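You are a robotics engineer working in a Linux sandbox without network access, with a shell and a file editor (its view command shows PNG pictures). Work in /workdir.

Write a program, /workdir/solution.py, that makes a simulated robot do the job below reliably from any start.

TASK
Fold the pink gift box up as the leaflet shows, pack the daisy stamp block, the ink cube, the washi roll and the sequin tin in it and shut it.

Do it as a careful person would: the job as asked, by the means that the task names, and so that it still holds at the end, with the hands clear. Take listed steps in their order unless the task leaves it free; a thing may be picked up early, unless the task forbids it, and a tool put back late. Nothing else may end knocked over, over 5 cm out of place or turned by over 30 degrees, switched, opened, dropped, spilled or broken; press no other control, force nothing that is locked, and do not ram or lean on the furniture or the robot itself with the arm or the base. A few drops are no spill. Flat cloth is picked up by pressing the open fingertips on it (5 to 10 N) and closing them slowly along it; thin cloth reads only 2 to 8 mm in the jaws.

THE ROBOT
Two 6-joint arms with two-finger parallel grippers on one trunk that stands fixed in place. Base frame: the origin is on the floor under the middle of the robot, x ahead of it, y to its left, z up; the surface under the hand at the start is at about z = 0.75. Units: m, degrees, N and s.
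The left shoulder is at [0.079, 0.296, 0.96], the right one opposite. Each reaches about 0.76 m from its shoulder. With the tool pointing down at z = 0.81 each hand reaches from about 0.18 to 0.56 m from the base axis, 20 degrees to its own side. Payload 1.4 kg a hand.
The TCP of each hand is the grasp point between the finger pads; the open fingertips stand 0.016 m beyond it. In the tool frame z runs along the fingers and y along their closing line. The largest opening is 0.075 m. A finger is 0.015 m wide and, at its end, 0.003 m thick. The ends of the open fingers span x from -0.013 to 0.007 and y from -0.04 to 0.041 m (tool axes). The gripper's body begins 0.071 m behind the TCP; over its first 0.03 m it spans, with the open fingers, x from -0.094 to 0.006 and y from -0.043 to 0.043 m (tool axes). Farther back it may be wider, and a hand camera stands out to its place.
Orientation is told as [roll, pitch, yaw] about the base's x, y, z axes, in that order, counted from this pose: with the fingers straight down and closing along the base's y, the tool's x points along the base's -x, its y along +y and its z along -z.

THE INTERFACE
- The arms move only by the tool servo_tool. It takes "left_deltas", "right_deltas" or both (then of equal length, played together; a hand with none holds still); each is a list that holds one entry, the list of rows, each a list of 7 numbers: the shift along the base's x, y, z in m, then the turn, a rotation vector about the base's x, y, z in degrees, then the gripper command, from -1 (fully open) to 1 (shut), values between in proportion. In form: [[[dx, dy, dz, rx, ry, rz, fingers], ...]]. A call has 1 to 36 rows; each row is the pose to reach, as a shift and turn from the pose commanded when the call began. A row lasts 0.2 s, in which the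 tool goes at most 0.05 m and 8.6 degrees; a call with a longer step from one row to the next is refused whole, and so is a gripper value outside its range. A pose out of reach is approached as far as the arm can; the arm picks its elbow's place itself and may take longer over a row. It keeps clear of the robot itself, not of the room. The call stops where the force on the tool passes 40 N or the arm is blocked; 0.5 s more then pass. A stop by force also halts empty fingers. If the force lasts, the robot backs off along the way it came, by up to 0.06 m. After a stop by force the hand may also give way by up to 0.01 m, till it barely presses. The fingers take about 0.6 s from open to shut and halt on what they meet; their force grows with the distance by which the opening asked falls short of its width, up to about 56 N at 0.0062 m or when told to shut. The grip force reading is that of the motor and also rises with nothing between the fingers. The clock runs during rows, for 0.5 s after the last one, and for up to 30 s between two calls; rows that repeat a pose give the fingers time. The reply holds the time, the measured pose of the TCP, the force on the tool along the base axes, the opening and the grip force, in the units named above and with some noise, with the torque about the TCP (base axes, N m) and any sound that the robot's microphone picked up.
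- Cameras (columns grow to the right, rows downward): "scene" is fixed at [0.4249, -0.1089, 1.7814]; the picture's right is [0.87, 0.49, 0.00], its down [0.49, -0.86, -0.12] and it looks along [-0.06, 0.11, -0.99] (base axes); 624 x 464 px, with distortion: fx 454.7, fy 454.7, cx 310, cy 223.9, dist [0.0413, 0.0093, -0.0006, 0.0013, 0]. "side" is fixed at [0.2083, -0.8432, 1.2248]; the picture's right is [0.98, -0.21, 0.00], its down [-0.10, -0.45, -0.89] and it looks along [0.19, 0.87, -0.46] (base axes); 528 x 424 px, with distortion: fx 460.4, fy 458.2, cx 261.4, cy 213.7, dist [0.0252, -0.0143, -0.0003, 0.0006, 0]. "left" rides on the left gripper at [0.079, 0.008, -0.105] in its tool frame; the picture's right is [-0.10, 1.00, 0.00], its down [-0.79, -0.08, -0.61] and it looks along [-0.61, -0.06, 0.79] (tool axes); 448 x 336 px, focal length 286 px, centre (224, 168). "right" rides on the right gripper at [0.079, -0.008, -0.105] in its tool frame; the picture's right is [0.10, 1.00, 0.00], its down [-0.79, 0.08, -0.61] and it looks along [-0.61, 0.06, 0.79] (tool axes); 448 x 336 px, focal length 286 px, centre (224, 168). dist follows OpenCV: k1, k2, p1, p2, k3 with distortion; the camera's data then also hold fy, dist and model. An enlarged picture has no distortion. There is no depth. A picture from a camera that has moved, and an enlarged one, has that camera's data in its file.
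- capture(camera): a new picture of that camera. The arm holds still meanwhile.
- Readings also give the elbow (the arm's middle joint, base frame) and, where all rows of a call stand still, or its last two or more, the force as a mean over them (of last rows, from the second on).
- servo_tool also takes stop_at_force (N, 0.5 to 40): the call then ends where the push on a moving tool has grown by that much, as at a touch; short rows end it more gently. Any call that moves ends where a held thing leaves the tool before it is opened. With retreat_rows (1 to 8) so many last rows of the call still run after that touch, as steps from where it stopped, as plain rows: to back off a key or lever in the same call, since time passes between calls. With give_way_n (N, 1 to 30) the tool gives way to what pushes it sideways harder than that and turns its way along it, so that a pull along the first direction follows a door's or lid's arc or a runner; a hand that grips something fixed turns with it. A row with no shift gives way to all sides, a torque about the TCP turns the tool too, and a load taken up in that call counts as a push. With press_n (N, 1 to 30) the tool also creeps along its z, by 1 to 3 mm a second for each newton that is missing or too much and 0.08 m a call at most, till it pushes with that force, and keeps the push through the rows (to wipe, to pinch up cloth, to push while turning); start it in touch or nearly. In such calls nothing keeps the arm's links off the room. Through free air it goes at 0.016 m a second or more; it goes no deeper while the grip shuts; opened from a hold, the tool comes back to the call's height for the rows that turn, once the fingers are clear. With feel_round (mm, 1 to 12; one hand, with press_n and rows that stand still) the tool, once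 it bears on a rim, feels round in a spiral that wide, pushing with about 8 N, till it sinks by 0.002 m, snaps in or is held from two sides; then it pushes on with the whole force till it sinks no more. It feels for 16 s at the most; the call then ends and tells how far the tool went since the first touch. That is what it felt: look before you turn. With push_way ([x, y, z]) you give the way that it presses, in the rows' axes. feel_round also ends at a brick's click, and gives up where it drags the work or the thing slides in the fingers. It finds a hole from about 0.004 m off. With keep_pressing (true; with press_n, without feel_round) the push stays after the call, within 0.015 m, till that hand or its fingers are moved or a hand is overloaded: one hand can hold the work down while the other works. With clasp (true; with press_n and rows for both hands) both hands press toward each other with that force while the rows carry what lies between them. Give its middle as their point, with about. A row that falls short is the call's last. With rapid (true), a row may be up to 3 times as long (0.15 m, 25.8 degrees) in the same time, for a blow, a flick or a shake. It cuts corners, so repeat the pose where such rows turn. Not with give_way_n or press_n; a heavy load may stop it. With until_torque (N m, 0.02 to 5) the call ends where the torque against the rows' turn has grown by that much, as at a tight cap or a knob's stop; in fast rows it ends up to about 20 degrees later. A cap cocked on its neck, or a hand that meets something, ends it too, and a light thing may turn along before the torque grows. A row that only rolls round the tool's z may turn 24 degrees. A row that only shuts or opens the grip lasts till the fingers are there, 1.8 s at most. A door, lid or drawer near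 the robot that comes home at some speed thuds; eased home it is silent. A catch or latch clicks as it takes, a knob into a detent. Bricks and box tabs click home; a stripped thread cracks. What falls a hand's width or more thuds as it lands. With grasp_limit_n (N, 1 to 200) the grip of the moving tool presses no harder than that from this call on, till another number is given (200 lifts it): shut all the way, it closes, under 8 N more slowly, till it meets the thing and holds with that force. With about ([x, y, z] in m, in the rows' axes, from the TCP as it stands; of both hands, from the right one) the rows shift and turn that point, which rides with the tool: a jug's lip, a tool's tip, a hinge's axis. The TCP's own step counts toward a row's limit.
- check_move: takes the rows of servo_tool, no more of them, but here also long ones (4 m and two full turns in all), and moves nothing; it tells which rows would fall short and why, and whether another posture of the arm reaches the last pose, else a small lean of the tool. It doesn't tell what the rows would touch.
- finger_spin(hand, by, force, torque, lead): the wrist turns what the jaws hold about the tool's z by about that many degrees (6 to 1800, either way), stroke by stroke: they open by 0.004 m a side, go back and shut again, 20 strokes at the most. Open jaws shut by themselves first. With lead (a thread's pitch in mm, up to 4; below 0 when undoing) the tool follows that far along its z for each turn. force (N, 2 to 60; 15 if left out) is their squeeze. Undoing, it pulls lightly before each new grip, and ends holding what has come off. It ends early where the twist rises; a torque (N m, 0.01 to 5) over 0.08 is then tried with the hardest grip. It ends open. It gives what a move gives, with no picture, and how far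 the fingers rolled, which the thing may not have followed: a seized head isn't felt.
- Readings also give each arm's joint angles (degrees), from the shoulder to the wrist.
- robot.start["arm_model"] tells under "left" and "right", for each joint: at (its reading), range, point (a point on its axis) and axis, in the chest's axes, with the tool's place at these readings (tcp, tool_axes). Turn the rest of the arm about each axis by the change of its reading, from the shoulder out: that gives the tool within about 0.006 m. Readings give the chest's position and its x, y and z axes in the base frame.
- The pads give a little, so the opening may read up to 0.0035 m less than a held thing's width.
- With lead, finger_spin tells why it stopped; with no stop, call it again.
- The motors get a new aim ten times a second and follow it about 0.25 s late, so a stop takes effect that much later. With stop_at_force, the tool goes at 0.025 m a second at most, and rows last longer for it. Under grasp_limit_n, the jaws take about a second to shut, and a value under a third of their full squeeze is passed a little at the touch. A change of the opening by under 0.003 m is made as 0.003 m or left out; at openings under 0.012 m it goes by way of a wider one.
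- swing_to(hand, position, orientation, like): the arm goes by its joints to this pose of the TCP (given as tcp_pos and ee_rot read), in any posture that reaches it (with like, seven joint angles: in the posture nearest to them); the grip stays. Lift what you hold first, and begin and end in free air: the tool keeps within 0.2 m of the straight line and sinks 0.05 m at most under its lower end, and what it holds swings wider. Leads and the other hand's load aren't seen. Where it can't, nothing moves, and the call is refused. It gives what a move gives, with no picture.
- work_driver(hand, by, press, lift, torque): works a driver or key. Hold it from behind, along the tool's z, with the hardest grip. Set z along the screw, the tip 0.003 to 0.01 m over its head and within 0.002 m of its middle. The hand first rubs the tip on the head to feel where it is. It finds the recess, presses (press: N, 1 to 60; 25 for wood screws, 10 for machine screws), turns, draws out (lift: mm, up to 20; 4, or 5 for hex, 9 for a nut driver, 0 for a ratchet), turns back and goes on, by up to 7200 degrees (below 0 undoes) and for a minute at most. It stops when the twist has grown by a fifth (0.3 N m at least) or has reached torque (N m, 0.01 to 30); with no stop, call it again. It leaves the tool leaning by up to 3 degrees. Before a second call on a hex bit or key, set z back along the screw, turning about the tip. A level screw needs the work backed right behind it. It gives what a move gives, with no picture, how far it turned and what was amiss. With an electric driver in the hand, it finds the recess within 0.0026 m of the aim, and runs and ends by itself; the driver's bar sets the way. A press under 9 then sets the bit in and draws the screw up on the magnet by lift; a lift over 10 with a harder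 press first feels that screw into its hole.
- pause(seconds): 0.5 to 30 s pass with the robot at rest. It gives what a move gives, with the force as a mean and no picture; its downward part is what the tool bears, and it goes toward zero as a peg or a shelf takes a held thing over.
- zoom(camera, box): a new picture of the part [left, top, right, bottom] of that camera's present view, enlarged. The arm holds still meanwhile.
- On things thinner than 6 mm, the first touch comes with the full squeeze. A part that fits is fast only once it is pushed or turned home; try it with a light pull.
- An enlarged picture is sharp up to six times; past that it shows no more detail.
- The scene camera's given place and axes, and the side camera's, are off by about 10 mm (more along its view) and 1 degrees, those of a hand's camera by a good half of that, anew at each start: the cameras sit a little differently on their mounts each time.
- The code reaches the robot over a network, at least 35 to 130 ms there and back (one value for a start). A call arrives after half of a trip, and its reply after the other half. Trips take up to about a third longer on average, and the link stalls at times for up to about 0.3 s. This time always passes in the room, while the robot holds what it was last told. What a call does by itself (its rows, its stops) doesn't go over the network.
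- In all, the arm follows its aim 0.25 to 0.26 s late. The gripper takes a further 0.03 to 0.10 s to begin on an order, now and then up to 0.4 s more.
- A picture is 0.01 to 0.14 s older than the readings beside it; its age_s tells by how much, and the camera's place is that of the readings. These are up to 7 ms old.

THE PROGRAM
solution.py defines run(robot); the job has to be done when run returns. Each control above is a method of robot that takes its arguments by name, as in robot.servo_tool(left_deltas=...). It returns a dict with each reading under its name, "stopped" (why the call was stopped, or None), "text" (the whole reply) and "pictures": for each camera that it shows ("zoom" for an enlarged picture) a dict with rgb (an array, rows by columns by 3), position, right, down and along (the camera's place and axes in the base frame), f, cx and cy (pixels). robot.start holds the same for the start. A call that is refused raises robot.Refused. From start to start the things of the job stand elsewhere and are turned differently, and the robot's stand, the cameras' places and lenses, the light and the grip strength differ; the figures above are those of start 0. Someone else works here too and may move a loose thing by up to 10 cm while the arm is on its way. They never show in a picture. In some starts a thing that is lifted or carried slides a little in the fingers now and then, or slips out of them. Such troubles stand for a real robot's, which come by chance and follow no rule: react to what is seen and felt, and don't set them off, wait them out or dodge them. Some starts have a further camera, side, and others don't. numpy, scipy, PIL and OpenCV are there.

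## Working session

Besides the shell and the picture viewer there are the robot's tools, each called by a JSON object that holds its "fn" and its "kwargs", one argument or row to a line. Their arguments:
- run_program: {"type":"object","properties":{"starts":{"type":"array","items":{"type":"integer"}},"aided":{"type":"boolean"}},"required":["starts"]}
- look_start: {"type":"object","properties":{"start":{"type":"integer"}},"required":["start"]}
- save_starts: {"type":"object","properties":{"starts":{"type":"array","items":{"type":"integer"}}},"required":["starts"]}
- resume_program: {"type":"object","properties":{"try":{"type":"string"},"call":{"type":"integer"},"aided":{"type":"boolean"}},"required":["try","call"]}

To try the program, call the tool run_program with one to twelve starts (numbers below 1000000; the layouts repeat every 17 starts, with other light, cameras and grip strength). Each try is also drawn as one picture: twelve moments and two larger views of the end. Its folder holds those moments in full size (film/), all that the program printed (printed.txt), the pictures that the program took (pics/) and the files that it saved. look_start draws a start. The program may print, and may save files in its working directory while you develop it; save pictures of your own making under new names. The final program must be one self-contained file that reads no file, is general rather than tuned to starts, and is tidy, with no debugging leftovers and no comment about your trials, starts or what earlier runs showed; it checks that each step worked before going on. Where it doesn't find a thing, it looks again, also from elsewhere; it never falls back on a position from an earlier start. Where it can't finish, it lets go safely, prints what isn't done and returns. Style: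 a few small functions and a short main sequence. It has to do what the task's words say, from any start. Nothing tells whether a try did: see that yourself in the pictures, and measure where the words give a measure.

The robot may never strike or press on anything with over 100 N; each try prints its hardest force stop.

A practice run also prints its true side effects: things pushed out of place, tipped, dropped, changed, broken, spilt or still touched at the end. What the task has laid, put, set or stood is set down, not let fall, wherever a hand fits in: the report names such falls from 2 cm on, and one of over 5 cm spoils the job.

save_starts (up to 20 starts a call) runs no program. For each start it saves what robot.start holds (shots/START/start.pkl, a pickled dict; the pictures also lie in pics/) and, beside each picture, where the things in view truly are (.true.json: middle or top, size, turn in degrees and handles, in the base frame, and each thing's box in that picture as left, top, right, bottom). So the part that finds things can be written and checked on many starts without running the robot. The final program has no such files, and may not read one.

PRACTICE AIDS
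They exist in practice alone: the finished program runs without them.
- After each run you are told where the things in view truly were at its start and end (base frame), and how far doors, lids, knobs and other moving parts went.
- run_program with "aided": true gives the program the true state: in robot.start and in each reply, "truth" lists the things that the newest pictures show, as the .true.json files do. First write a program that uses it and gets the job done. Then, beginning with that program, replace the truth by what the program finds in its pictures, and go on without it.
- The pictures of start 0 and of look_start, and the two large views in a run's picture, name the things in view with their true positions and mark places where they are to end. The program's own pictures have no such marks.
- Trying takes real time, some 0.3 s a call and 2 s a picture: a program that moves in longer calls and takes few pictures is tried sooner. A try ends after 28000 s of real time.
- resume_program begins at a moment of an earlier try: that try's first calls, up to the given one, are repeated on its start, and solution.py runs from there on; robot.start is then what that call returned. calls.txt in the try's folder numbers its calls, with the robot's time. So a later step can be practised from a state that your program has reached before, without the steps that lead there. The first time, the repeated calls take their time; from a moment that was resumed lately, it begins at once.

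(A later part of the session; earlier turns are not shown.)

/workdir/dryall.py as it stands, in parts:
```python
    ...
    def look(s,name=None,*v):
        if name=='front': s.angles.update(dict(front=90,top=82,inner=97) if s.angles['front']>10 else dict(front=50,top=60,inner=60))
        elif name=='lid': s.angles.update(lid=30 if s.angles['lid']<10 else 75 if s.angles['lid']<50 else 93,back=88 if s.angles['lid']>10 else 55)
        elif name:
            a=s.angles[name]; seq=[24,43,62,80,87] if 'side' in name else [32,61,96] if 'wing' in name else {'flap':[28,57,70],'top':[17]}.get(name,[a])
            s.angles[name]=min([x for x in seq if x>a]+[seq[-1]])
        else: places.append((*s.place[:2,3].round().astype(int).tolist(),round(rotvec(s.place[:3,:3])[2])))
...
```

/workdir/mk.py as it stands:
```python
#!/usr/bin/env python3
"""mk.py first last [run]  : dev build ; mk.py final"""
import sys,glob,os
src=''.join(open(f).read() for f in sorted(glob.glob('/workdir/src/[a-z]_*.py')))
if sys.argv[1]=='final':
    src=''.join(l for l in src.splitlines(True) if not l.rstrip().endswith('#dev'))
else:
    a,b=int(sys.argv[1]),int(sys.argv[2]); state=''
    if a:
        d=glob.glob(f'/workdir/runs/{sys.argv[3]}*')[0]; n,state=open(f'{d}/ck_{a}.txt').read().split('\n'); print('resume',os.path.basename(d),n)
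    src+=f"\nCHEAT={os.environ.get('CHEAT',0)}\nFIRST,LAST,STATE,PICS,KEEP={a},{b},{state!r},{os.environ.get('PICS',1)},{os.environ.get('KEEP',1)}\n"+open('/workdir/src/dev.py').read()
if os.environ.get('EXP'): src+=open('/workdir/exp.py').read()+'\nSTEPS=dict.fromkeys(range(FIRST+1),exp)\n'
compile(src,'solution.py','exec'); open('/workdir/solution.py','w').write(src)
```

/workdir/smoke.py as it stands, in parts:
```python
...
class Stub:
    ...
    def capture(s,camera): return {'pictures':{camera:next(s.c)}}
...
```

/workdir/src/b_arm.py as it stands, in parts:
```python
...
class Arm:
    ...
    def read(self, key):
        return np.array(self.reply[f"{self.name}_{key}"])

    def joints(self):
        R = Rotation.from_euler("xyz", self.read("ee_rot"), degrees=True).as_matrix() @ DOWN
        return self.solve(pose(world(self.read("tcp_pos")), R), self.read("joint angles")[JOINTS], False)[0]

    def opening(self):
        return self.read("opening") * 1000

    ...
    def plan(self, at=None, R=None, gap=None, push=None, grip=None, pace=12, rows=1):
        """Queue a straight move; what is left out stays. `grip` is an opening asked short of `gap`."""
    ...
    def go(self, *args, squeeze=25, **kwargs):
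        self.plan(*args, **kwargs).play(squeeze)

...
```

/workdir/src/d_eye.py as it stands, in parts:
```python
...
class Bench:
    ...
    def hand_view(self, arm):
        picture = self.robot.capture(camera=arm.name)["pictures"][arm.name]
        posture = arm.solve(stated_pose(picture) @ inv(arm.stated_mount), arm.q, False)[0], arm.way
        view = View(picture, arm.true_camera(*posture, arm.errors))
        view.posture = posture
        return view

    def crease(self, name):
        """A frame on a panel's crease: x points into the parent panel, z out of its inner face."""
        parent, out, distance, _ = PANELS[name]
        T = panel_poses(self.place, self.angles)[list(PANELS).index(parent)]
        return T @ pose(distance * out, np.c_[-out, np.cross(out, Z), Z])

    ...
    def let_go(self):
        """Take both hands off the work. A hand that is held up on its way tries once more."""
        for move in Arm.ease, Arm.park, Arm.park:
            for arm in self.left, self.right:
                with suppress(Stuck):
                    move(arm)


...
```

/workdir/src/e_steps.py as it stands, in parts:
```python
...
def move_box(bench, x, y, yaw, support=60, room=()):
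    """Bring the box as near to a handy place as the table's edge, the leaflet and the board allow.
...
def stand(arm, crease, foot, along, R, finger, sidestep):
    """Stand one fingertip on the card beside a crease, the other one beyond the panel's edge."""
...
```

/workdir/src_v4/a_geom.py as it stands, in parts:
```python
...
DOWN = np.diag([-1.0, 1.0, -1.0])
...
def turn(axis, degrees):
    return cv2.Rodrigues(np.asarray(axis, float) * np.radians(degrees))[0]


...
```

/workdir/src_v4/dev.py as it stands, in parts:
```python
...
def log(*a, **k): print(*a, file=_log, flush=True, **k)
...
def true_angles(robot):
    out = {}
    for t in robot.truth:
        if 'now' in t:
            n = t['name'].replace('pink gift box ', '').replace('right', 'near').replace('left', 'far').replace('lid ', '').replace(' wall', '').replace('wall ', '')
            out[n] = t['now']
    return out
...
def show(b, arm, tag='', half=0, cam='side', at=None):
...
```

```bash
cd /workdir && sed -n 420,660p src/e_steps.py; cat src/c_box.py src/dev.py; cat exp.py
```

```text
        flap = bench.angles["flap"]
        return on_lid(back, 0, 162.8 + depth * cos(flap), depth * sin(flap)), lean(flap + 0.72 * back - 78)

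    def attempt():
        first = bench.angles["back"]
        arm.travel(bench.place, *grip(first, 70), 34)
        hold(bench, bench.left, (0, 30), lean(22), 4)
        arm.go(*grip(first))
        arm.settle(2)
        arm.go(gap=3, grip=0, rows=4, squeeze=20)
        for back in np.linspace(first, 84, 9):
            arm.plan(*grip(back), push=1.2 * toward(90 - back), grip=0)
        arm.go(grip=0, rows=45, squeeze=20)
        show(bench, arm, 'up')  #dev
        for back in (75, 65, 55, 46):
            arm.plan(*grip(back), push=0 * Z, grip=0)
        arm.play(squeeze=20)
        arm.plan(gap=30).plan(*grip(46, 60)).go(grip(46, 60)[0] + 60 * Z)
        bench.angles["back"] = 35
        inspect(bench, bench.left, "back", 0 * Z)

    move_box(bench, 380, -150, 0)
    until(bench, lambda: bench.angles["back"] > 22, attempt, "the back wall would not come up", 3, "back")


# ---------------------------------------------------------------- packing

GENTLY = dict(grip=0, squeeze=14)
SPOTS = dict(zip(THINGS, ((-38, -38), (42, -34), (-38, 20), (42, 20))))
FLOOR = GRID[:41, :36] - GRID[20, 17]


def cargo(bench):
    """The places on the box's floor that something covers."""
    bench.let_go()
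    view = bench.look()
    pink = from_above(view, view.pink, 20, apply(bench.place, FLOOR))
    return FLOOR[cv2.medianBlur(np.uint8(pink < np.median(pink) / 2), 3) > 0][:, :2]


def free_spot(wish, covered):
    """A place near the one wished for that keeps clear of the cargo, and of the walls where the flaps go in."""
    spots = np.mgrid[-50:51:2, -44:33:2].reshape(2, -1).T
    room = cdist(spots / (1.4, 1), covered / (1.4, 1)).min(1, initial=32)
    return spots[np.argmax(4 * room - norm(spots - wish, axis=1))]


def locate(bench, name):
    """Look for a thing from above, then from the hand. Returns its pose and what stands in the fingers' way."""
    def views():
        bench.let_go()
        yield bench.scene_view()
        for target in np.linspace((*bench.board.mean(0), 0), bench.place[:3, 3], 3):
            yield peer(bench, bench.left, target, 170)

    for view in views():
        things = {other: find_thing(bench, view, other) for other in THINGS}
        thing, card = things.pop(name), on_rim(panel_poses(bench.place, bench.angles))
        if thing is not None:
            ring = [(23 * cos(angle), 23 * sin(angle), HEIGHT) for angle in range(0, 360, 20)]
            others = [apply(T, ring) for T in things.values() if T is not None]
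            return thing, np.vstack([card[card[:, 2] > 15], *others])
        log('NOTE not seen', name)  #dev
    raise Stuck(f"the {name} was not found")


def grasp(arm, name, thing, obstacles):
    """The place and turn of the hand round a thing: handy for the arm, the fingers clear of the obstacles."""
    def awkwardness(way):
        x, y, _ = apply(inv(pose(at, reaching(*way))), obstacles).T
        clearance = np.hypot(np.maximum(0, abs(x + 3) - 10), abs(y) - THINGS[name][0] / 2 - 14).min()
        return abs(way[0] - arm.heading(at) + 10) + 3 * way[1] - 12 * min(clearance, 12)

    at = thing[:3, 3] + 2 * Z
    headings = yaw_of(thing) + np.arange(-270, 180, 90 if name in SQUARE else 10)
    ways = sorted(((heading, out) for heading in headings for out in (25, 35)), key=awkwardness)
    return at, arm.first_reachable(np.eye(4), [at, at + 60 * Z], (reaching(*way) for way in ways))


def pick(bench, name):
    """Take a thing in the left hand, looking again on the way and once it is held."""
    arm, width = bench.left, THINGS[name][0]
    thing, obstacles = locate(bench, name)
    at, R = grasp(arm, name, thing, obstacles)
    arm.travel(np.eye(4), at + 58 * Z - 10 * R[:, 2], R, 75)
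    thing = find_thing(bench, bench.hand_view(arm), name)
    log(name, at, thing is not None and thing[:3, 3], [(apply(bench.to_mine, world(t['centre'])), t['tilt']) for t in bench.robot.truth if t['name'] == name])  #dev
    if thing is None or norm(thing[:3, 3] - at) > 25:
        raise Stuck(f"the {name} has been moved")
    at, R = grasp(arm, name, thing, obstacles)
    arm.plan(at + 45 * Z, R, min(75, width + 28)).go(at, pace=8)
    if arm.at()[2] > at[2] + 10:
        raise Stuck(f"a finger came down on the {name}")
    arm.go(gap=width, rows=3, **GENTLY)
    thing = find_thing(bench, bench.hand_view(arm), name)
    show(bench, arm, 'took %s' % (thing is not None and (thing[:3, 3] - at).round()))  #dev
    if abs(arm.opening() - width) > 8 or thing is not None and norm(thing[:3, 3] - at) > 12:
        raise Stuck(f"the {name} is not held well")


def put(bench, spot):
    """Carry what is held low over the table and the front wall, and set it down in the box."""
    arm = bench.left
    R = arm.first_reachable(bench.place, [(*spot, 7), (*spot, 66)],
                            (reaching(heading, out) for out in (25, 31, 37) for heading in (-90, -75, -60)))
    arm.frame = bench.place
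    x, y, _ = arm.aim()[:3, 3]
    approach = [(x, y, 42), (spot[0], 180, 42), (spot[0], 140, 66)] if y > 180 else [(x, y, 66)]
    for k, at in enumerate([*approach, (*spot, 66), (*spot, 16)]):
        try:
            arm.go(at, R if k else None, pace=18, **GENTLY)
        except Stuck:
            arm.touch(**GENTLY)
            raise
        if arm.opening() < 15:
            raise Stuck("the thing has slipped out")
    arm.go((*spot, 5), push=-Z, pace=4, **GENTLY)
    show(None, arm, 'down')  #dev
    arm.plan(gap=arm.opening() + 12, push=0 * Z, rows=3).go((*spot, 80))


def pack(bench, name):
    """Go on till a thing has been set down in the box and is seen there."""
    def added():
        return (len(cargo(bench)) - len(before)) * CELL ** 2 > 400

    before = cargo(bench)
    log('cargo', len(before) * 16, before.min(0, initial=99), before.max(0, initial=-99))  #dev
    for _ in range(6):
        try:  #dev
            pick(bench, name); put(bench, free_spot(SPOTS[name], before))  #dev
            if added(): return  #dev
        except Stuck as e: log('NOTE', e)  #dev
        continue  #dev
        with suppress(Stuck):
            pick(bench, name)
            put(bench, free_spot(SPOTS[name], before))
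            if added():
                return
    if not added():
        raise Stuck(f"the {name} is not in the box")


def pack_things(bench):
    for name in THINGS:
        pack(bench, name)


# ---------------------------------------------------------------- shutting

def hooked(tilt):
    """One finger leans on the front wall's inner edge, its tip in the box: place, turn, opening."""
    return np.array([0, 78.4, 51.2]) - 10 * toward(90 - tilt), lean(tilt), (14 + 10 * sin(tilt)) / cos(tilt)


def behind_lid(back, lid):
    """Where the fingers push the lid. They slide down it as it goes over, which keeps the box from tipping."""
    return on_lid(back, lid, np.interp(back + lid, (34, 90, 120), (150, 126, 100)), -2)


def lower_lid(arm, lid, force):
    arm.follow(behind_lid(90, lid), lean(lid / 3 - 55), least=(0, -1, -force), most=(0, 4, 0))
    if lid in (12, 30, 60, 70, 76, 84): show(None, arm, lid)  #dev
    if arm.at()[2] - arm.aim()[2, 3] > 12:
        raise Stuck("the lid is caught")


def swing_lid_over(bench):
    """The left hand holds the front wall down while the right one pushes the lid up and over."""
    left, right, first, lid = bench.left, bench.right, bench.angles["back"], max(0, bench.angles["lid"])
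    left.travel(bench.place, (0, 82, 62), lean(60), 42, -1)
    left.settle()
    left.touch()
    left.go(push=-20 * Z - Y)
    show(bench, left, 'hold')  #dev
    if left.at()[2] < 44:
        raise Stuck("the finger has slipped off the front wall")
    right.travel(bench.place, on_lid(first, lid, 190 - lid, -20 - lid / 2), lean(lid / 3 - 55), 0, 1, height=230)
    right.plan(on_lid(first, lid, 150 - lid, -8))
    for back in np.linspace(first, 90, 7):
        right.plan(behind_lid(back, lid), push=toward(90 - back - lid))
    right.go(push=1.6 * Y - 0.6 * Z)
    for angle in np.arange(60, lid, -6)[::-1]:
        lower_lid(right, angle, 7)


def tuck_flap(left, right):
    """Guide the flap in behind the front wall, with a finger as a shoehorn."""
    left.go(push=0 * Z)
    left.go(*hooked(50), pace=5)
    show(None, left, 'horn')  #dev
    for lid in (64, 67, 70):
        lower_lid(right, lid, 1)
    for tilt in (42, 34, 26, 20):
        left.go(*hooked(tilt), pace=6)
    show(None, left, 'levered')  #dev
    for lid, tilt in ((73, 22), (76, 25), (79, 28), (82, 31), (84, 34)):
        left.go(*hooked(tilt))
        lower_lid(right, lid, 5)
    left.plan(gap=40).go(hooked(34)[0] + 70 * toward(56), pace=6)


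def shut_lid(bench):
    left, right = bench.left, bench.right

    def down():
        return bench.angles["back"] + bench.angles["lid"]

    def attempt():
        if down() < 160:
            swing_lid_over(bench)
            tuck_flap(left, right)
        else:
            right.travel(bench.place, on_lid(90, down() - 90, 100, -15), lean(-27), 0, 1)
        right.go(on_lid(90, 91, 100, -4), push=-4 * Z, pace=4)
        show(bench, right, 'pressed')  #dev
        bench.robot.pause(seconds=15)
        inspect(bench, left, "lid", 90 * Y)

    inspect(bench, left, "back", 0 * Z)
    until(bench, lambda: down() > 176, attempt, "the lid does not stay shut", 3, "lid")


# ---------------------------------------------------------------- the job

STEPS = {"finding the box": prepare, "folding the sides": fold_sides, "folding the ears": fold_ears,
         "locking the front wall": fold_front, "folding the lid's flaps": fold_lid_flaps,
         "raising the back wall": raise_back, "packing": pack_things, "shutting the lid": shut_lid}


def run(robot):
    bench, undone = Bench(robot), list(STEPS)
    try:
        while undone:
            STEPS[undone[0]](bench)
            undone.pop(0)
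        print("The box is folded, packed and shut.")
    except (Stuck, robot.Refused) as trouble:
        print(f"Stopped: {trouble}. Not done: {', '.join(undone)}.")
    finally:
        bench.let_go()


# ---------------------------------------------------------------- the box
# In the box's frame x points to the side that is far from the robot, y to the front wall.

def mirrored(half):
    return half + [(-x, y) for x, y in half[::-1]]


def cut_pattern():
    """Each panel's parent, the way it sticks out, its crease's place that way, its outline."""
    panels = {
        "base": (None, Y, 0, mirrored([(96.5, -86.5), (96.5, 86.5)])),
        "front": ("base", Y, 86.5, mirrored([(97.7, 86.5), (97.7, 134.7)])),
        "top": ("front", Y, 134.7, mirrored([(93.5, 134.7), (93.5, 141.3)])),
        "inner": ("top", Y, 141.3, mirrored([(93.5, 141.3), (91, 186.5), (70, 186.5),
                                             (70, 189.3), (36, 189.3), (36, 186.5)])),
        "back": ("base", -Y, 86.5, mirrored([(96.5, -134.7), (96.5, -86.5)])),
        "lid": ("back", -Y, 134.7, mirrored([(92.3, -297.5), (92.3, -134.7)])),
        "flap": ("lid", -Y, 297.5, mirrored([(76, -336.5), (87.5, -297.5)])),
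    }
    for s, which in ((1, "far"), (-1, "near")):
        side = f"{which} side"
        for name, parent, out, crease, outline in (
                ("side", "base", s * X, 96.5, [(96.5, -83.3), (144.5, -83.3), (144.5, 83.3), (96.5, 83.3)]),
                ("front ear", side, Y, 83.3,
                 [(99.5, 83.3), (142.6, 83.3), (142.6, 122), (133, 142.3), (99.5, 142.3)]),
                ("back ear", side, -Y, 83.3,
                 [(99.5, -138.3), (133, -138.3), (142.6, -119), (142.6, -83.3), (99.5, -83.3)]),
                ("wing", "lid", s * X, 92.3, [(92.3, -290), (132, -274.5), (132, -184), (125, -170),
                                              (116, -156), (105, -145.5), (92.3, -140)])):
            panels[f"{which} {name}"] = (parent, out, crease, [(s * x, y) for x, y in outline][::s])
    return panels


PANELS = cut_pattern()
SLOTS = [[(a, 77.5), (a, 81.7), (b, 81.7), (b, 77.5)] for a, b in ((35, 71.2), (-71.2, -35))]
HALF_CARD = 1.5


def inside(outline, points):
    a = np.array(outline)
    d, y = np.roll(a, -1, 0) - a, points[:, 1, None] - a[:, 1]
    crossed = ((y < 0) != (y < d[:, 1])) & (points[:, 0, None] < a[:, 0] + y * d[:, 0] / (d[:, 1] + 1e-9))
    return crossed.sum(1) % 2 == 1


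def rim_points():
    """Points round all panels: place, outward normal, panel number, whether the edge is cut."""
    outlines = [panel[3] for panel in PANELS.values()]
    found = []
    for number, outline in [*enumerate(outlines), *((0, slot) for slot in SLOTS)]:
        corners = np.c_[outline, np.zeros(len(outline))]
        for a, edge in zip(corners, np.roll(corners, -1, 0) - corners):
            n = int(norm(edge) / 4)
            found += [(a + edge * (k + 0.5) / n, np.cross(edge, Z) / norm(edge), number) for k in range(n)]
    points, normals, numbers = map(np.array, zip(*found))
    beyond = sum(inside(outline, points + 0.2 * normals).astype(int) for outline in outlines + SLOTS)
    return points, normals, numbers, beyond != 1


RIM, RIM_NORMAL, RIM_PANEL, RIM_CUT = rim_points()


def panel_poses(place, angles):
    poses = {None: place @ pose(HALF_CARD * Z)}
    for name, (parent, out, crease, _) in PANELS.items():
        poses[name] = poses[parent] @ about(crease * out, np.cross(out, Z), angles[name])
    return np.array([poses[name] for name in PANELS])
import pickle, time, base64, zlib, traceback
_log = open('log.txt', 'w'); _rows = open('rows.txt', 'w'); _t0 = time.time(); _kept = [0]; _B = []
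np.set_printoptions(linewidth=220, suppress=True, precision=1)
def log(*a, **k): print(*a, file=_log, flush=True, **k)
def keep(kind, **data):
    _kept[0] += 1
    if KEEP: pickle.dump(data, open('%s_%03d.pkl' % (kind, _kept[0]), 'wb'))
def remarks(r):
    extra = [l for l in r['text'].split('\n') if not l.startswith(('time', 'left_', 'right_', 'chest', 'stops so far', 'left joints', 'right joints'))]
    if extra: log('TEXT', extra)
def short(n): return ''.join(w[0] for w in n.split()) if ' ' in n else n
def true_angles(robot):
    out = {}
    for t in robot.truth:
        if 'now' in t:
            n = t['name'].replace('pink gift box ', '').replace('right', 'near').replace('left', 'far').replace('lid ', '').replace(' wall', '').replace('wall ', '')
            out[n] = t['now']
    return out
def true_box(b):
    t = [t for t in b.robot.truth if t['name'] == 'pink gift box']
    if not t: return None
    T = pose(world(t[0]['centre']) - 1.5 * Z, turn(Z, t[0]['yaw'] - 180))
    if not hasattr(b, 'to_mine'): b.to_mine = b.place @ inv(T)
    d = between(np.eye(4), inv(b.place) @ b.to_mine @ T)
    return np.r_[d[[0, 1, 2, 5]], t[0]['tilt']].round().astype(int)
def cheat(b):
    b.robot.capture(camera='scene')
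    b.angles.update({k: v for k, v in true_angles(b.robot).items() if k in b.angles})
    t = [t for t in b.robot.truth if t['name'] == 'pink gift box']
    b.place = b.to_mine @ pose(world(t[0]['centre']) * [1, 1, 0], turn(Z, t[0]['yaw'] - 180)); b.place[2, 3] = 0
    log('cheat', b.place[:2, 3], rotvec(b.place[:3, :3])[2].round(), ' '.join('%s:%.0f' % (short(k), v) for k, v in b.angles.items() if abs(v) > 1))
def report(b, names, score, x):
    ta = true_angles(b.robot); off = true_box(b)
    log('  look#%d' % _kept[0], b.place[:2, 3].round(), round(rotvec(b.place[:3, :3])[2], 1), 'sc', int(score), 'off', off, ' '.join('%s %.0f(%s)' % (short(n), b.angles[n], ta.get(n, '?')) for n in names), '#cam', x.round(1) if len(x) and (abs(x) / CAMERA_SPREAD[6:6 + len(x)]).max() > 1.5 else '')
    if off is not None:
        if norm(off[:2]) > 6 or abs(off[3]) > 3: log('WRONG place')
        for n in names:
            if abs(ta.get(n, b.angles[n]) - b.angles[n]) > (3 if b.angles[n] > 60 or ta.get(n, 0) > 60 else 7): log('WRONG', n)
def show(b, arm, tag='', half=0, cam='side', at=None):
    b = _B[0]; p = arm.at(); F = arm.frame[:3, :3].T
    if half and PICS:
        c = b.robot.cams.get(cam) or b.robot.cams['scene']; cam = cam if cam in b.robot.cams else 'scene'
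        d = apply(inv(stated_pose(c)), apply(arm.frame, p + 10 * Z if at is None else at)); x, y = d[:2] / d[2] * c['f'] + [c['cx'], c['cy']]; w = half / d[2] * c['f']; H, W = c['shape']
        try: b.robot.zoom(camera=cam, box=[int(max(0, x - w)), int(max(0, y - w * H / W)), int(min(W, x + w)), int(min(H, y + w * H / W))]); _kept[0] += 1; cv2.imwrite('s_%03d.png' % _kept[0], cv2.putText(b.robot.last['pictures']['zoom']['rgb'][..., ::-1].copy(), str(tag), (5, 35), 0, 1.2, (0, 255, 255), 2))
        except b.robot.Refused as e: log(e)
    log(tag, arm.name[0], p.round().astype(int), 'e', (p - arm.aim()[:3, 3]).round().astype(int), 'F', (F @ arm.read('ft_force')).round().astype(int), 'Ty%.1f' % (F @ arm.read('torque'))[1], 'o%.0f/%.0f' % (arm.opening(), arm.read('grasp_force')),
        'box', true_box(b), ' '.join('%s:%.0f' % (short(k), v) for k, v in sorted(true_angles(b.robot).items()) if abs(v - b.robot.shown.get(k, 0)) > 0.9))
    b.robot.shown.update({k: v for k, v in true_angles(b.robot).items() if abs(v - b.robot.shown.get(k, 0)) > 0.9})
class Spy:
    def __init__(s, robot):
        s.r = robot; s.start = robot.start; s.Refused = robot.Refused; s.n = 0; s.truth = robot.start.get('truth', []); s.shown = {}
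        s.cams = {k: {**{a: b for a, b in v.items() if a != 'rgb'}, 'shape': v['rgb'].shape[:2]} for k, v in robot.start.get('pictures', {}).items()}
    def __getattr__(s, k):
        def f(**a):
            s.n += 1; prev = s.__dict__.get('last', {}); s.last = getattr(s.r, k)(**a)
            if k == 'servo_tool':
                h = 'left' if 'left_deltas' in a else 'right'
                print(s.n, h, s.last['time'], s.last['stopped'], '\n', np.array(a[h + '_deltas'][0]) * [1e3, 1e3, 1e3, 1, 1, 1, 1], '\n', *[s.last[h + '_' + x] for x in ('tcp_pos', 'ee_rot', 'joint angles', 'ft_force')], file=_rows, flush=True)
            pass; s.truth = s.last.get('truth') or s.truth; s.time = s.last.get('time', s.__dict__.get('time', 0)); return s.last
        return f
def save(b, i):
    arm = lambda a: {**a.__dict__, 'robot': None, 'other': None, 'reply': {k: v for k, v in a.reply.items() if k.startswith(('left', 'right'))}}
    d = {**b.__dict__, 'robot': (b.robot.n, b.robot.cams), 'left': arm(b.left), 'right': arm(b.right), 'scene': {**b.scene, 'rgb': 0 * b.scene['rgb']}}
    open('ck_%d.txt' % i, 'w').write('%d\n' % b.robot.n + base64.b64encode(zlib.compress(pickle.dumps(d))).decode())
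def run(robot):
    robot = Spy(robot)
    if STATE:
        d = pickle.loads(zlib.decompress(base64.b64decode(STATE))); b = Bench.__new__(Bench); b.__dict__.update(d); robot.n, robot.cams = d['robot']; b.robot = robot
        for h in ('left', 'right'): a = Arm.__new__(Arm); a.__dict__.update(d[h]); a.robot = robot; a.low[2] = 38; setattr(b, h, a); a.__dict__.setdefault('last_row', (a.command, 1 - a.gap / 37.5)); a.__dict__.setdefault('squeeze', 25)
        b.left.other, b.right.other = b.right, b.left; b.left.reply = b.right.reply = robot.start if 'left_tcp_pos' in robot.start else b.left.reply
    else: b = Bench(robot)
    _B[:] = [b]
    for i, step in list(enumerate(STEPS.values()))[FIRST:LAST + 1]:
        name = step.__name__
        try: step(b)
        except Exception as e: log('FAILED', name, repr(e), re.sub(r'[ ~^]{6,}', ' ', traceback.format_exc())[-500:] if not isinstance(e, Stuck) else ''); b.let_go(); break
        save(b, i + 1); log('== done', i, name, 'call', robot.n, 'sim', round(robot.time), 'real', round(time.time() - _t0))
def handzoom(b, tag, side):
    x = 224 + side * 62
    r = b.robot.zoom(camera='right', box=[x, 130, x + 40, 160]); _kept[0] += 1
    cv2.imwrite('s_%03d.png' % _kept[0], cv2.putText(r['pictures']['zoom']['rgb'][..., ::-1].copy(), str(tag), (5, 35), 0, 1.2, (0, 255, 255), 2))
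def trial(b, name, length, along, spin, tag, tilt0=-2.8, share=0.3, sq=(15, 17), tilt1=4, foot=29.8):
    def tilted(d): return turn(Y, d) @ turn(Z, spin) @ DOWN
    arm, inner = b.right, -np.sign(spin)
    foot = stand(arm, b.crease(name), foot, along, tilted(tilt0), inner, 0)
    tl = lambda: rotvec(arm.aim(arm.joints())[:3, :3] @ tilted(0).T).round(1)
    log('--', tag, 'touch', tl(), arm.read('ft_force'))
    arm.finger = share * inner
    arm.go(push=-22 * Z)
    arm.go(grip=foot + length - 16, rows=4, squeeze=sq[0]); log('clamped', tl())
    arm.q, arm.gap, arm.finger = arm.joints(), arm.opening(), inner
    show(b, arm, 'clamp'); 
    arm.go(R=tilted(tilt1), grip=arm.gap - 8, rows=6, squeeze=sq[1])
    show(b, arm, 'begun %s' % tl())
    def span(tilt):
        rise = min(foot * sin(tilt), 0.98 * length)
        return foot * cos(tilt) + np.sqrt(length ** 2 - rise ** 2)
    for tilt in (4 + 36 * np.linspace(0.1, 1, 14) ** 1.5)[:7]:
        arm.go(R=tilted(tilt), gap=span(tilt), grip=span(tilt) - 8, squeeze=sq[2])
        log('%.0f:%s/o%.0f' % (tilt, true_angles(b.robot).get(name), arm.opening()), end=' ')
        if 0: handzoom(b, tag + ' %.0f' % tilt, -inner)
        if true_angles(b.robot).get(name, 9) < 5: break
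    arm.plan(push=-8 * Z).go(gap=75, push=-5 * Z, pace=6); arm.plan(push=0 * Z).go((foot - 5, along, 62), tilted(0))
def exp(b):
    move_box(b, 380, -150, 0, 75, [(150, -225, 0)])
    for name, along, spin, foot in (('far wing', 225, -90, 29.8), ('far wing', 225, 90, 14), ('near wing', -225, 90, 29.8), ('near wing', -225, 90, 14)):
        b.robot.capture(camera='scene')
        if true_angles(b.robot).get(name, 0) < 3: trial(b, name, 39.7, along, spin, str((name, spin, foot)), sq=(15, 16, 16), foot=foot, tilt0=-2.8)
```

```bash
cd /workdir && ls -d runs/09[7-9]* runs/100* 2>/dev/null || ls; for r in 097 098 099 100; do f=$(ls -d */${r}* | head -1); echo == $f; cut -c1-200 $f/log.txt | grep -v TEXT | head -24; done
```

```text
runs/097_start19
runs/098_start19
runs/099_start19
runs/100_start19
== runs/097_start19
-- A touch [ 0.3 -2.7  0.3] [-1.9  1.   5.1]
pushed [ 0.4 -2.5  0.9]
clamped [ 0.4 -2.6  0.9]
clamp r [ 30 226   0] e [ 2 -2  4] F [ 1  0 26] Ty-0.4 o68/9 box [ 1 -1  1  0  0] fbe:86 ffe:90 fs:89 nbe:88 ns:89
begun [0.2 3.8 0.8] r [ 28 227   1] e [ 0 -1  5] F [-1  0 23] Ty-1.1 o67/14 box [ 1 -1  1  0  0] fw:11
creep [11.2, 11.3, 11.3, 11.3, 11.3, 11.6]
-- B touch [-0.2 -4.8 -0. ] [-0.4 -0.6  5.3]
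pushed [ 0.1 -4.8  0.1]
clamped [-0.  -3.2 -0. ]
clamp r [ 17 222   0] e [ 1 -2  4] F [-1  1 24] Ty-0.3 o57/14 box [ 1 -1  1  0  0] fw:0
begun [ 0.5  4.  -0.3] r [ 15 225   1] e [-1  0  5] F [-1  0 22] Ty-0.8 o56/15 box [ 1 -1  1  0  0] fw:11
creep [10.6, 10.6, 10.6, 10.6, 10.6, 10.6]
-- C touch [-0.3 -2.8 -0.2] [-2.7  0.7  5.3]
pushed [-0.3 -2.7 -0.3]
clamped [-0.3 -2.6 -0.3]
clamp r [ 29 223   0] e [ 2 -2  4] F [ 0  0 26] Ty-0.5 o69/10 box [2 0 1 0 0] fw:0
begun [ 0.6  3.9 -0.5] r [ 27 225   1] e [0 0 5] F [-2  0 22] Ty-1.0 o69/18 box [2 0 1 0 0] fw:12
creep [12.0, 12.1, 12.1, 12.1, 12.1, 12.1]
FAILED exp Stuck('the right arm was held up') 
== runs/098_start19
goal 387 -150 0
  look#1 [ 385. -151.] -0.1 sc 196 off [-1  0  1  0  0]  #cam 
-- A touch [-0.2 -2.2 -0.2] [-1.4  0.2  4.5]
pushed [ 0.1 -2.4 -0.3]
clamped [-0.3 -2.7 -0.2]
clamp r [ 29 224   0] e [ 2 -3  4] F [ 0  0 26] Ty-0.7 o67/14 box [1 0 1 0 0] fbe:86 ffe:90 fs:89 nbe:88 ns:89
begun [ 0.3  3.9 -0.2] r [ 27 225   1] e [-1 -2  5] F [-2 -1 22] Ty-1.0 o66/14 box [1 0 1 0 0] fw:12
5.1 [ 0.3  4.8 -0.2] r [ 27 225   1] e [ 0 -2  6] F [-2  1 23] Ty-1.0 o66/14 box [1 0 1 0 0] fw:13
6.5 [ 0.2  6.2 -0.1] r [ 28 225   1] e [ 1 -2  6] F [ 0  0 22] Ty-0.8 o64/0 box [1 0 1 0 0] fw:0
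-- B touch [ 0.4 -2.3  0.2] [-0.4 -0.7  6.4]
pushed [ 0.6 -2.5  0.3]
clamped [ 0.6 -2.7  0.4]
clamp r [ 28 227   0] e [ 2 -2  4] F [ 0 -1 26] Ty-0.4 o68/11 box [2 0 1 0 0] 
begun [0.6 4.2 0.3] r [ 26 227   1] e [ 0 -2  6] F [-2  1 22] Ty-1.0 o68/18 box [2 0 1 0 0] fw:12
5.1 [0.6 5.3 0.4] r [ 25 227   1] e [-1 -2  6] F [-2 -1 23] Ty-1.0 o67/18 box [2 0 1 0 0] fw:14
6.5 [0.1 6.7 0.4] r [ 26 227   1] e [ 0 -2  5] F [ 0  0 22] Ty-0.7 o59/0 box [ 2 -1  1  0  0] fw:1
== done 4 exp call 452 sim 970 real 84
== runs/099_start19
goal 387 -150 0
  look#1 [ 385. -151.] -0.1 sc 196 off [-1  0  1  0  0]  #cam 
-- 12 touch [ 0.3 -2.9 -0.1] [-2.7 -0.3  5.4]
pushed [ 0.6 -3.  -0.1]
clamped [ 0.6 -2.7 -0.2]
clamp r [ 28 223   0] e [ 2 -2  4] F [ 0  1 27] Ty-0.4 o67/12 box [1 0 1 0 0] fbe:86 ffe:90 fs:89 nbe:88 ns:89
begun [ 0.5  4.  -0.4] r [ 26 225   1] e [0 0 5] F [-1  1 24] Ty-1.0 o66/9 box [1 0 1 0 0] fw:12
5.1 [ 0.5  4.4 -0.4] r [ 28 225   1] e [2 0 5] F [-2  0 21] Ty-1.0 o66/9 box [1 0 1 0 0] 
6.5 [ 0.2  5.9 -0.2] r [ 29 225   1] e [2 0 5] F [-1  1 23] Ty-0.8 o64/0 box [1 0 1 0 0] fw:0
-- 9 touch [-0.  -2.  -0.2] [ 0.4 -0.4  5.8]
pushed [ 0.4 -2.3 -0.3]
clamped [ 0.2 -2.7 -0.1]
clamp r [ 29 226   0] e [ 2 -2  4] F [ 1  0 25] Ty-0.6 o68/12 box [1 0 1 0 0] 
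begun [ 0.4  4.  -0.2] r [ 27 227   1] e [ 0 -1  5] F [-2  0 22] Ty-1.0 o68/8 box [1 0 1 0 0] fw:12
5.1 [ 0.5  5.1 -0.2] r [ 26 227   1] e [-1 -1  6] F [-2 -1 22] Ty-1.0 o68/8 box [1 0 1 0 0] fw:13
6.5 [0.1 6.1 0.3] r [ 29 227   1] e [ 2 -1  5] F [-1 -1 22] Ty-0.7 o60/0 box [2 0 1 0 0] fw:0
-- 7 touch [ 0.1 -1.9 -0.3] [-1.3 -0.7  2.8]
pushed [ 0.3 -2.5 -0.4]
clamped [ 0.1 -2.9 -0.4]
clamp r [ 29 226   0] e [ 2 -2  4] F [-2  1 25] Ty-0.8 o67/14 box [2 0 1 0 0] 
begun [ 0.5  4.6 -0.3] r [ 24 227   1] e [-4 -2  6] F [-1  1 22] Ty-1.0 o63/10 box [2 0 1 0 0] fw:12
5.1 [ 0.6  5.7 -0.1] r [ 23 228   1] e [-4 -1  6] F [-1  0 21] Ty-0.7 o61/0 box [2 0 1 0 0] fw:0
== done 4 exp call 462 sim 994 real 92
== runs/100_start19
goal 387 -150 0
  look#1 [ 385. -151.] -0.0 sc 203 off [-1  1  1  0  0]  #cam 
-- ('far wing', -90, 29.8) touch [-0.3 -2.6 -0.1] [-1.4 -1.4  4.7]
clamped [-0.8 -2.6 -0.4]
clamp r [ 30 225   0] e [1 3 4] F [ 0  1 25] Ty-0.4 o68/14 box [0 0 1 0 0] fbe:86 ffe:90 fs:90 nbe:88 ns:89
begun [-0.2  4.1 -0.3] r [ 27 226   1] e [-1  3  5] F [-1  1 24] Ty-1.1 o68/11 box [0 0 1 0 0] fw:12
5:12.7/o68 7:0.1/o61 -- ('far wing', 90, 14) touch [-0.3 -2.8  0.1] [-2.2 -0.4  5.1]
clamped [-0.3 -3.4  0.3]
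clamp r [ 12 221  -1] e [ 1 -3  5] F [-1  2 26] Ty-0.5 o56/13 box [5 0 1 1 0] fw:0
begun [ 0.7  4.1 -0. ] r [  8 224   1] e [-2  1  6] F [-2 -1 23] Ty-0.8 o55/11 box [5 0 1 1 0] fw:11
5:12.1/o55 7:13.5/o55 8:0.1/o46 -- ('near wing', 90, 29.8) touch [-0.1 -2.6 -0.7] [ 0.5  4.  17.4]
clamped [ 0.7 -1.8 -0.8]
clamp r [  22 -227    2] e [ 5 -3  3] F [ 1  0 25] Ty-0.1 o60/10 box [ 1 -1  1  0  0] fw:0 inner:99
begun [ 0.7  3.3 -0.4] r [  22 -226    1] e [ 5 -2  1] F [-2 -1 24] Ty-0.9 o60/14 box [ 1 -1  1  0  0] nw:8
5:8.9/o60 7:10.8/o59 8:13.6/o59 10:0.1/o59 -- ('near wing', 90, 14) touch [-0.5 -2.6 -0.4] [-1.8  4.2 21.4]
clamped [-0.2 -2.1 -0.5]
clamp r [   9 -229    4] e [ 6 -4  3] F [ 0  2 22] Ty-0.1 o63/6 box [-2 -1  1  0  0] nw:0
begun [-0.1 -2.  -0.5] r [   8 -229    3] e [ 4 -3  2] F [ 0  1 21] Ty-0.3 o57/3 box [-3 -1  1  0  0] 
5:0.1/o47 == done 4 exp call 479 sim 1020 real 146
```

```bash
cd /workdir && cat > exp.py <<'E'
def trial(b, name, length, along, spin, tilt0=-2.8, share=0.3, sq=16, out=0, yaw=0, foot=29.8, push=22, step=0.7):
    def tilted(d): return turn(Y, d) @ turn(X, out) @ turn(Z, spin + yaw) @ DOWN
    arm, inner = b.right, -np.sign(spin)
    foot = stand(arm, b.crease(name), foot, along, tilted(tilt0), inner, 0)
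    arm.finger = share * inner
    arm.go(push=-push * Z)
    g = foot + length - 14
    arm.go(grip=g, rows=4, squeeze=min(sq, 15))
    arm.q, arm.gap, arm.finger = arm.joints(), arm.opening(), inner
    show(b, arm, 'clamp')
    for tilt in [0, 2, *np.arange(3.5, 9, step), 10, 12]:
        arm.go(R=tilted(tilt), grip=g, squeeze=sq)
        a = true_angles(b.robot).get(name, 9)
        log('%.1f:%s/o%.1f/%.0f' % (tilt, a, arm.opening(), arm.read('grasp_force')), end=' ')
        if a < 1 and tilt > 1 or a > 17.5: break
    log('')
    if a > 5: arm.go(R=tilted(0), grip=g, squeeze=sq)
    arm.plan(push=-8 * Z).go(gap=75, push=-5 * Z, pace=6); arm.plan(push=0 * Z).go((foot - 5, along, 62), tilted(0))
def exp(b):
    move_box(b, 380, -150, 0, 75, [(150, -225, 0)])
    todo = [('far wing', 39.7, 225, 90), ('near wing', 39.7, -225, -90), ('flap', 39, 15, -90)]
    for kw in (dict(sq=16), dict(sq=30, push=30), dict(out=20), dict(out=-20), dict(share=-0.3), dict(yaw=8)):
        b.robot.capture(camera='scene')
        while todo and true_angles(b.robot).get(todo[0][0], 0) > 1.5: todo.pop(0)
        if not todo: break
        log('--', todo[0][0], kw, true_angles(b.robot).get(todo[0][0], 0))
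        try: trial(b, *todo[0], **kw)
        except Stuck as e: log('stuck', e); b.let_go()
        b.look(None, b.hand_view(b.right))
E
EXP=1 ./mk.py 4 4 096_start19
```

```text
resume 096_start19 405
```

{"fn": "resume_program", "kwargs": {
  "try": "096_start19",
  "call": 405,
  "aided": true
}}

```text
start 19: the program ran to its end; ended at 1080 s after 134 calls; force stops 0; side effects: none; picture: runs/101_start19/film.png
truly, at the start (base frame, m): pink gift box middle [0.389, -0.09, 0.751], turned 149.0 degrees; daisy stamp block middle [0.49, 0.223, 0.768], turned -167.0 degrees; pink gift box inside top [0.388, -0.092, 0.753], turned 149.0 degrees; ink cube middle [0.411, 0.211, 0.768], turned -177.0 degrees; washi roll middle [0.476, 0.312, 0.768], turned 9.0 degrees; sequin tin middle [0.397, 0.3, 0.767], turned -161.0 degrees; pink gift box right side middle [0.286, -0.027, 0.751], turned to 0.0 degrees (shut 90.0, open 0.0); order board middle [0.443, 0.262, 0.754], turned -171.0 degrees; pink gift box right back ear middle [0.229, -0.122, 0.751], turned to 0.0 degrees (shut 90.0, open 0.0); pink gift box right front ear middle [0.345, 0.069, 0.751], turned to -0.0 degrees (shut 90.0, open 0.0); pink gift box back wall middle [0.331, -0.185, 0.751], turned to -0.0 degrees (shut 90.0, open 0.0); pink gift box front wall middle [0.447, 0.004, 0.751], turned to -0.0 degrees (shut 90.0, open 0.0); pink gift box wall top middle [0.461, 0.028, 0.751], turned to -0.0 degrees (shut 90.0, open 0.0); pink gift box inner wall middle [0.475, 0.051, 0.751], turned to -0.0 degrees (shut 90.0, open 0.0); pink gift box right lid wing middle [0.18, -0.22, 0.751], turned to 0.0 degrees (shut 90.0, open 0.0); pink gift box lid middle [0.276, -0.275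, 0.751], turned to -0.0 degrees (shut 90.0, open 0.0)
truly, at the end (base frame, m): pink gift box middle [0.392, -0.15, 0.752], turned -179.0 degrees; daisy stamp block middle [0.49, 0.223, 0.768], turned -167.0 degrees; pink gift box inside top [0.392, -0.152, 0.753], turned -179.0 degrees; ink cube middle [0.411, 0.211, 0.768], turned -177.0 degrees; washi roll middle [0.476, 0.312, 0.768], turned 9.0 degrees; sequin tin middle [0.397, 0.3, 0.767], turned -161.0 degrees; pink gift box left lid wing middle [0.507, -0.367, 0.752], turned to 0.4 degrees (shut 90.0, open 0.0); pink gift box lid middle [0.396, -0.366, 0.751], turned to 0.0 degrees (shut 90.0, open 0.0); pink gift box left back ear middle [0.463, -0.234, 0.776], turned to 86.4 degrees (shut 90.0, open 0.0); pink gift box lid flap middle [0.398, -0.467, 0.752], turned to 0.2 degrees (shut 90.0, open 0.0); pink gift box back wall middle [0.394, -0.261, 0.752], turned to -0.0 degrees (shut 90.0, open 0.0); pink gift box right lid wing middle [0.286, -0.372, 0.752], turned to 0.1 degrees (shut 90.0, open 0.0); pink gift box right back ear middle [0.323, -0.235, 0.776], turned to 88.4 degrees (shut 90.0, open 0.0); pink gift box left side middle [0.488, -0.148, 0.776], turned to 89.6 degrees (shut 90.0, open 0.0); pink gift box right side middle [0.295, -0.152, 0.776], turned to 88.7 degrees (shut 90.0, open 0.0); gift box leaflet middle [0.682, -0.108, 0.883], turned -94.0 degrees
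truly, parts that move: pink gift box right side turns from 90 (shut) to 0 (open) degrees: 0 at the start, 0 to 88.8 on the way, 88.7 at the end; pink gift box right back ear turns from 90 (shut) to 0 (open) degrees: 0 at the start, 0 to 88.4 on the way, 88.4 at the end; pink gift box right front ear turns from 90 (shut) to 0 (open) degrees: -0 at the start, -0 to -0 on the way, -0 at the end; pink gift box back wall turns from 90 (shut) to 0 (open) degrees: -0 at the start, -0.1 to 0.1 on the way, -0 at the end; pink gift box front wall turns from 90 (shut) to 0 (open) degrees: -0 at the start, -0 to 89.5 on the way, 89.5 at the end; pink gift box wall top turns from 90 (shut) to 0 (open) degrees: -0 at the start, -0 to 80.3 on the way, 80.3 at the end; pink gift box inner wall turns from 90 (shut) to 0 (open) degrees: -0 at the start, -0 to 98.7 on the way, 98.7 at the end; pink gift box right lid wing turns from 90 (shut) to 0 (open) degrees: 0 at the start, 0 to 0.1 on the way, 0.1 at the end
```

```bash
cd /workdir && cut -c1-330 runs/101*/log.txt | grep -v TEXT
```

```text
goal 387 -150 0
  look#1 [ 385. -151.] 0.0 sc 204 off [-1  0  1  0  0]  #cam 
-- far wing {'sq': 16} 0
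clamp r [ 28 224   0] e [ 2 -3  4] F [ 1  0 26] Ty-0.5 o67/12 box [1 0 1 0 0] fbe:86 ffe:90 fs:90 nbe:88 ns:89
0.0:4.9/o66.9/11 2.0:8.3/o66.6/10 3.5:11.1/o66.4/16 4.2:11.6/o66.2/16 4.9:12.8/o66.2/15 5.6:14.0/o66.1/14 6.3:0.1/o54.7/0 
  look#2 [ 386. -151.] 0.4 sc 251 off [ 0 -1  1 -1  0]  #cam 
-- far wing {'sq': 30, 'push': 30} 0.1
clamp r [ 35 225  -4] e [ 3 -3  6] F [ 2  0 31] Ty-0.5 o68/10 box [ 2 -1  1 -1  0] inner:99
0.0:6.7/o67.0/28 2.0:9.7/o66.9/26 3.5:12.4/o66.9/25 4.2:0.8/o55.7/0 
  look#3 [ 387. -151.] 0.3 sc 250 off [ 0 -1  1 -1  0]  #cam 
-- far wing {'out': 20} 0.3
clamp r [ 25 225   1] e [1 2 4] F [-1  0 26] Ty-0.5 o64/10 box [ 2 -2  1  0  0] 
0.0:5.0/o63.5/10 2.0:7.8/o63.4/9 3.5:9.4/o62.2/11 4.2:9.8/o62.2/10 4.9:0.3/o57.1/0 
  look#4 [ 390. -151.] 0.6 sc 246 off [ 0  0  1 -1  0]  #cam 
-- far wing {'out': -20} 0.3
clamp r [ 25 225   4] e [ 2 -6  8] F [ 0  0 25] Ty-0.4 o65/10 box [ 2 -1  1  0  0] 
0.0:2.4/o64.5/11 2.0:5.2/o64.3/11 3.5:8.2/o63.8/12 4.2:9.0/o63.0/11 4.9:9.3/o63.0/11 5.6:10.2/o63.0/10 6.3:0.2/o54.6/0 
  look#5 [ 392. -152.] 0.9 sc 268 off [ 0 -1  1  0  0]  #cam 
-- far wing {'share': -0.3} 0.2
clamp r [ 32 223  -1] e [ 2 -3  5] F [-3  1 26] Ty-0.5 o68/11 box [ 2 -1  1  0  0] 
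0.0:6.2/o67.8/10 2.0:9.9/o67.5/15 3.5:12.1/o67.4/14 4.2:13.0/o67.4/14 4.9:13.7/o67.4/15 5.6:0.1/o55.2/0 
  look#6 [ 394. -152.] 1.0 sc 257 off [ 0 -1  1  0  0]  #cam 
-- far wing {'yaw': 8} 0.1
clamp r [ 28 222   0] e [ 2 -2  5] F [ 1  0 26] Ty-0.4 o68/13 box [ 2 -1  1  0  0] 
0.0:4.1/o67.8/12 2.0:7.3/o67.8/11 3.5:8.8/o67.5/10 4.2:0.4/o59.5/0 
  look#7 [ 396. -152.] 1.3 sc 238 off [ 0 -1  1 -1  0]  #cam 
== done 4 exp call 539 sim 1079 real 170
```

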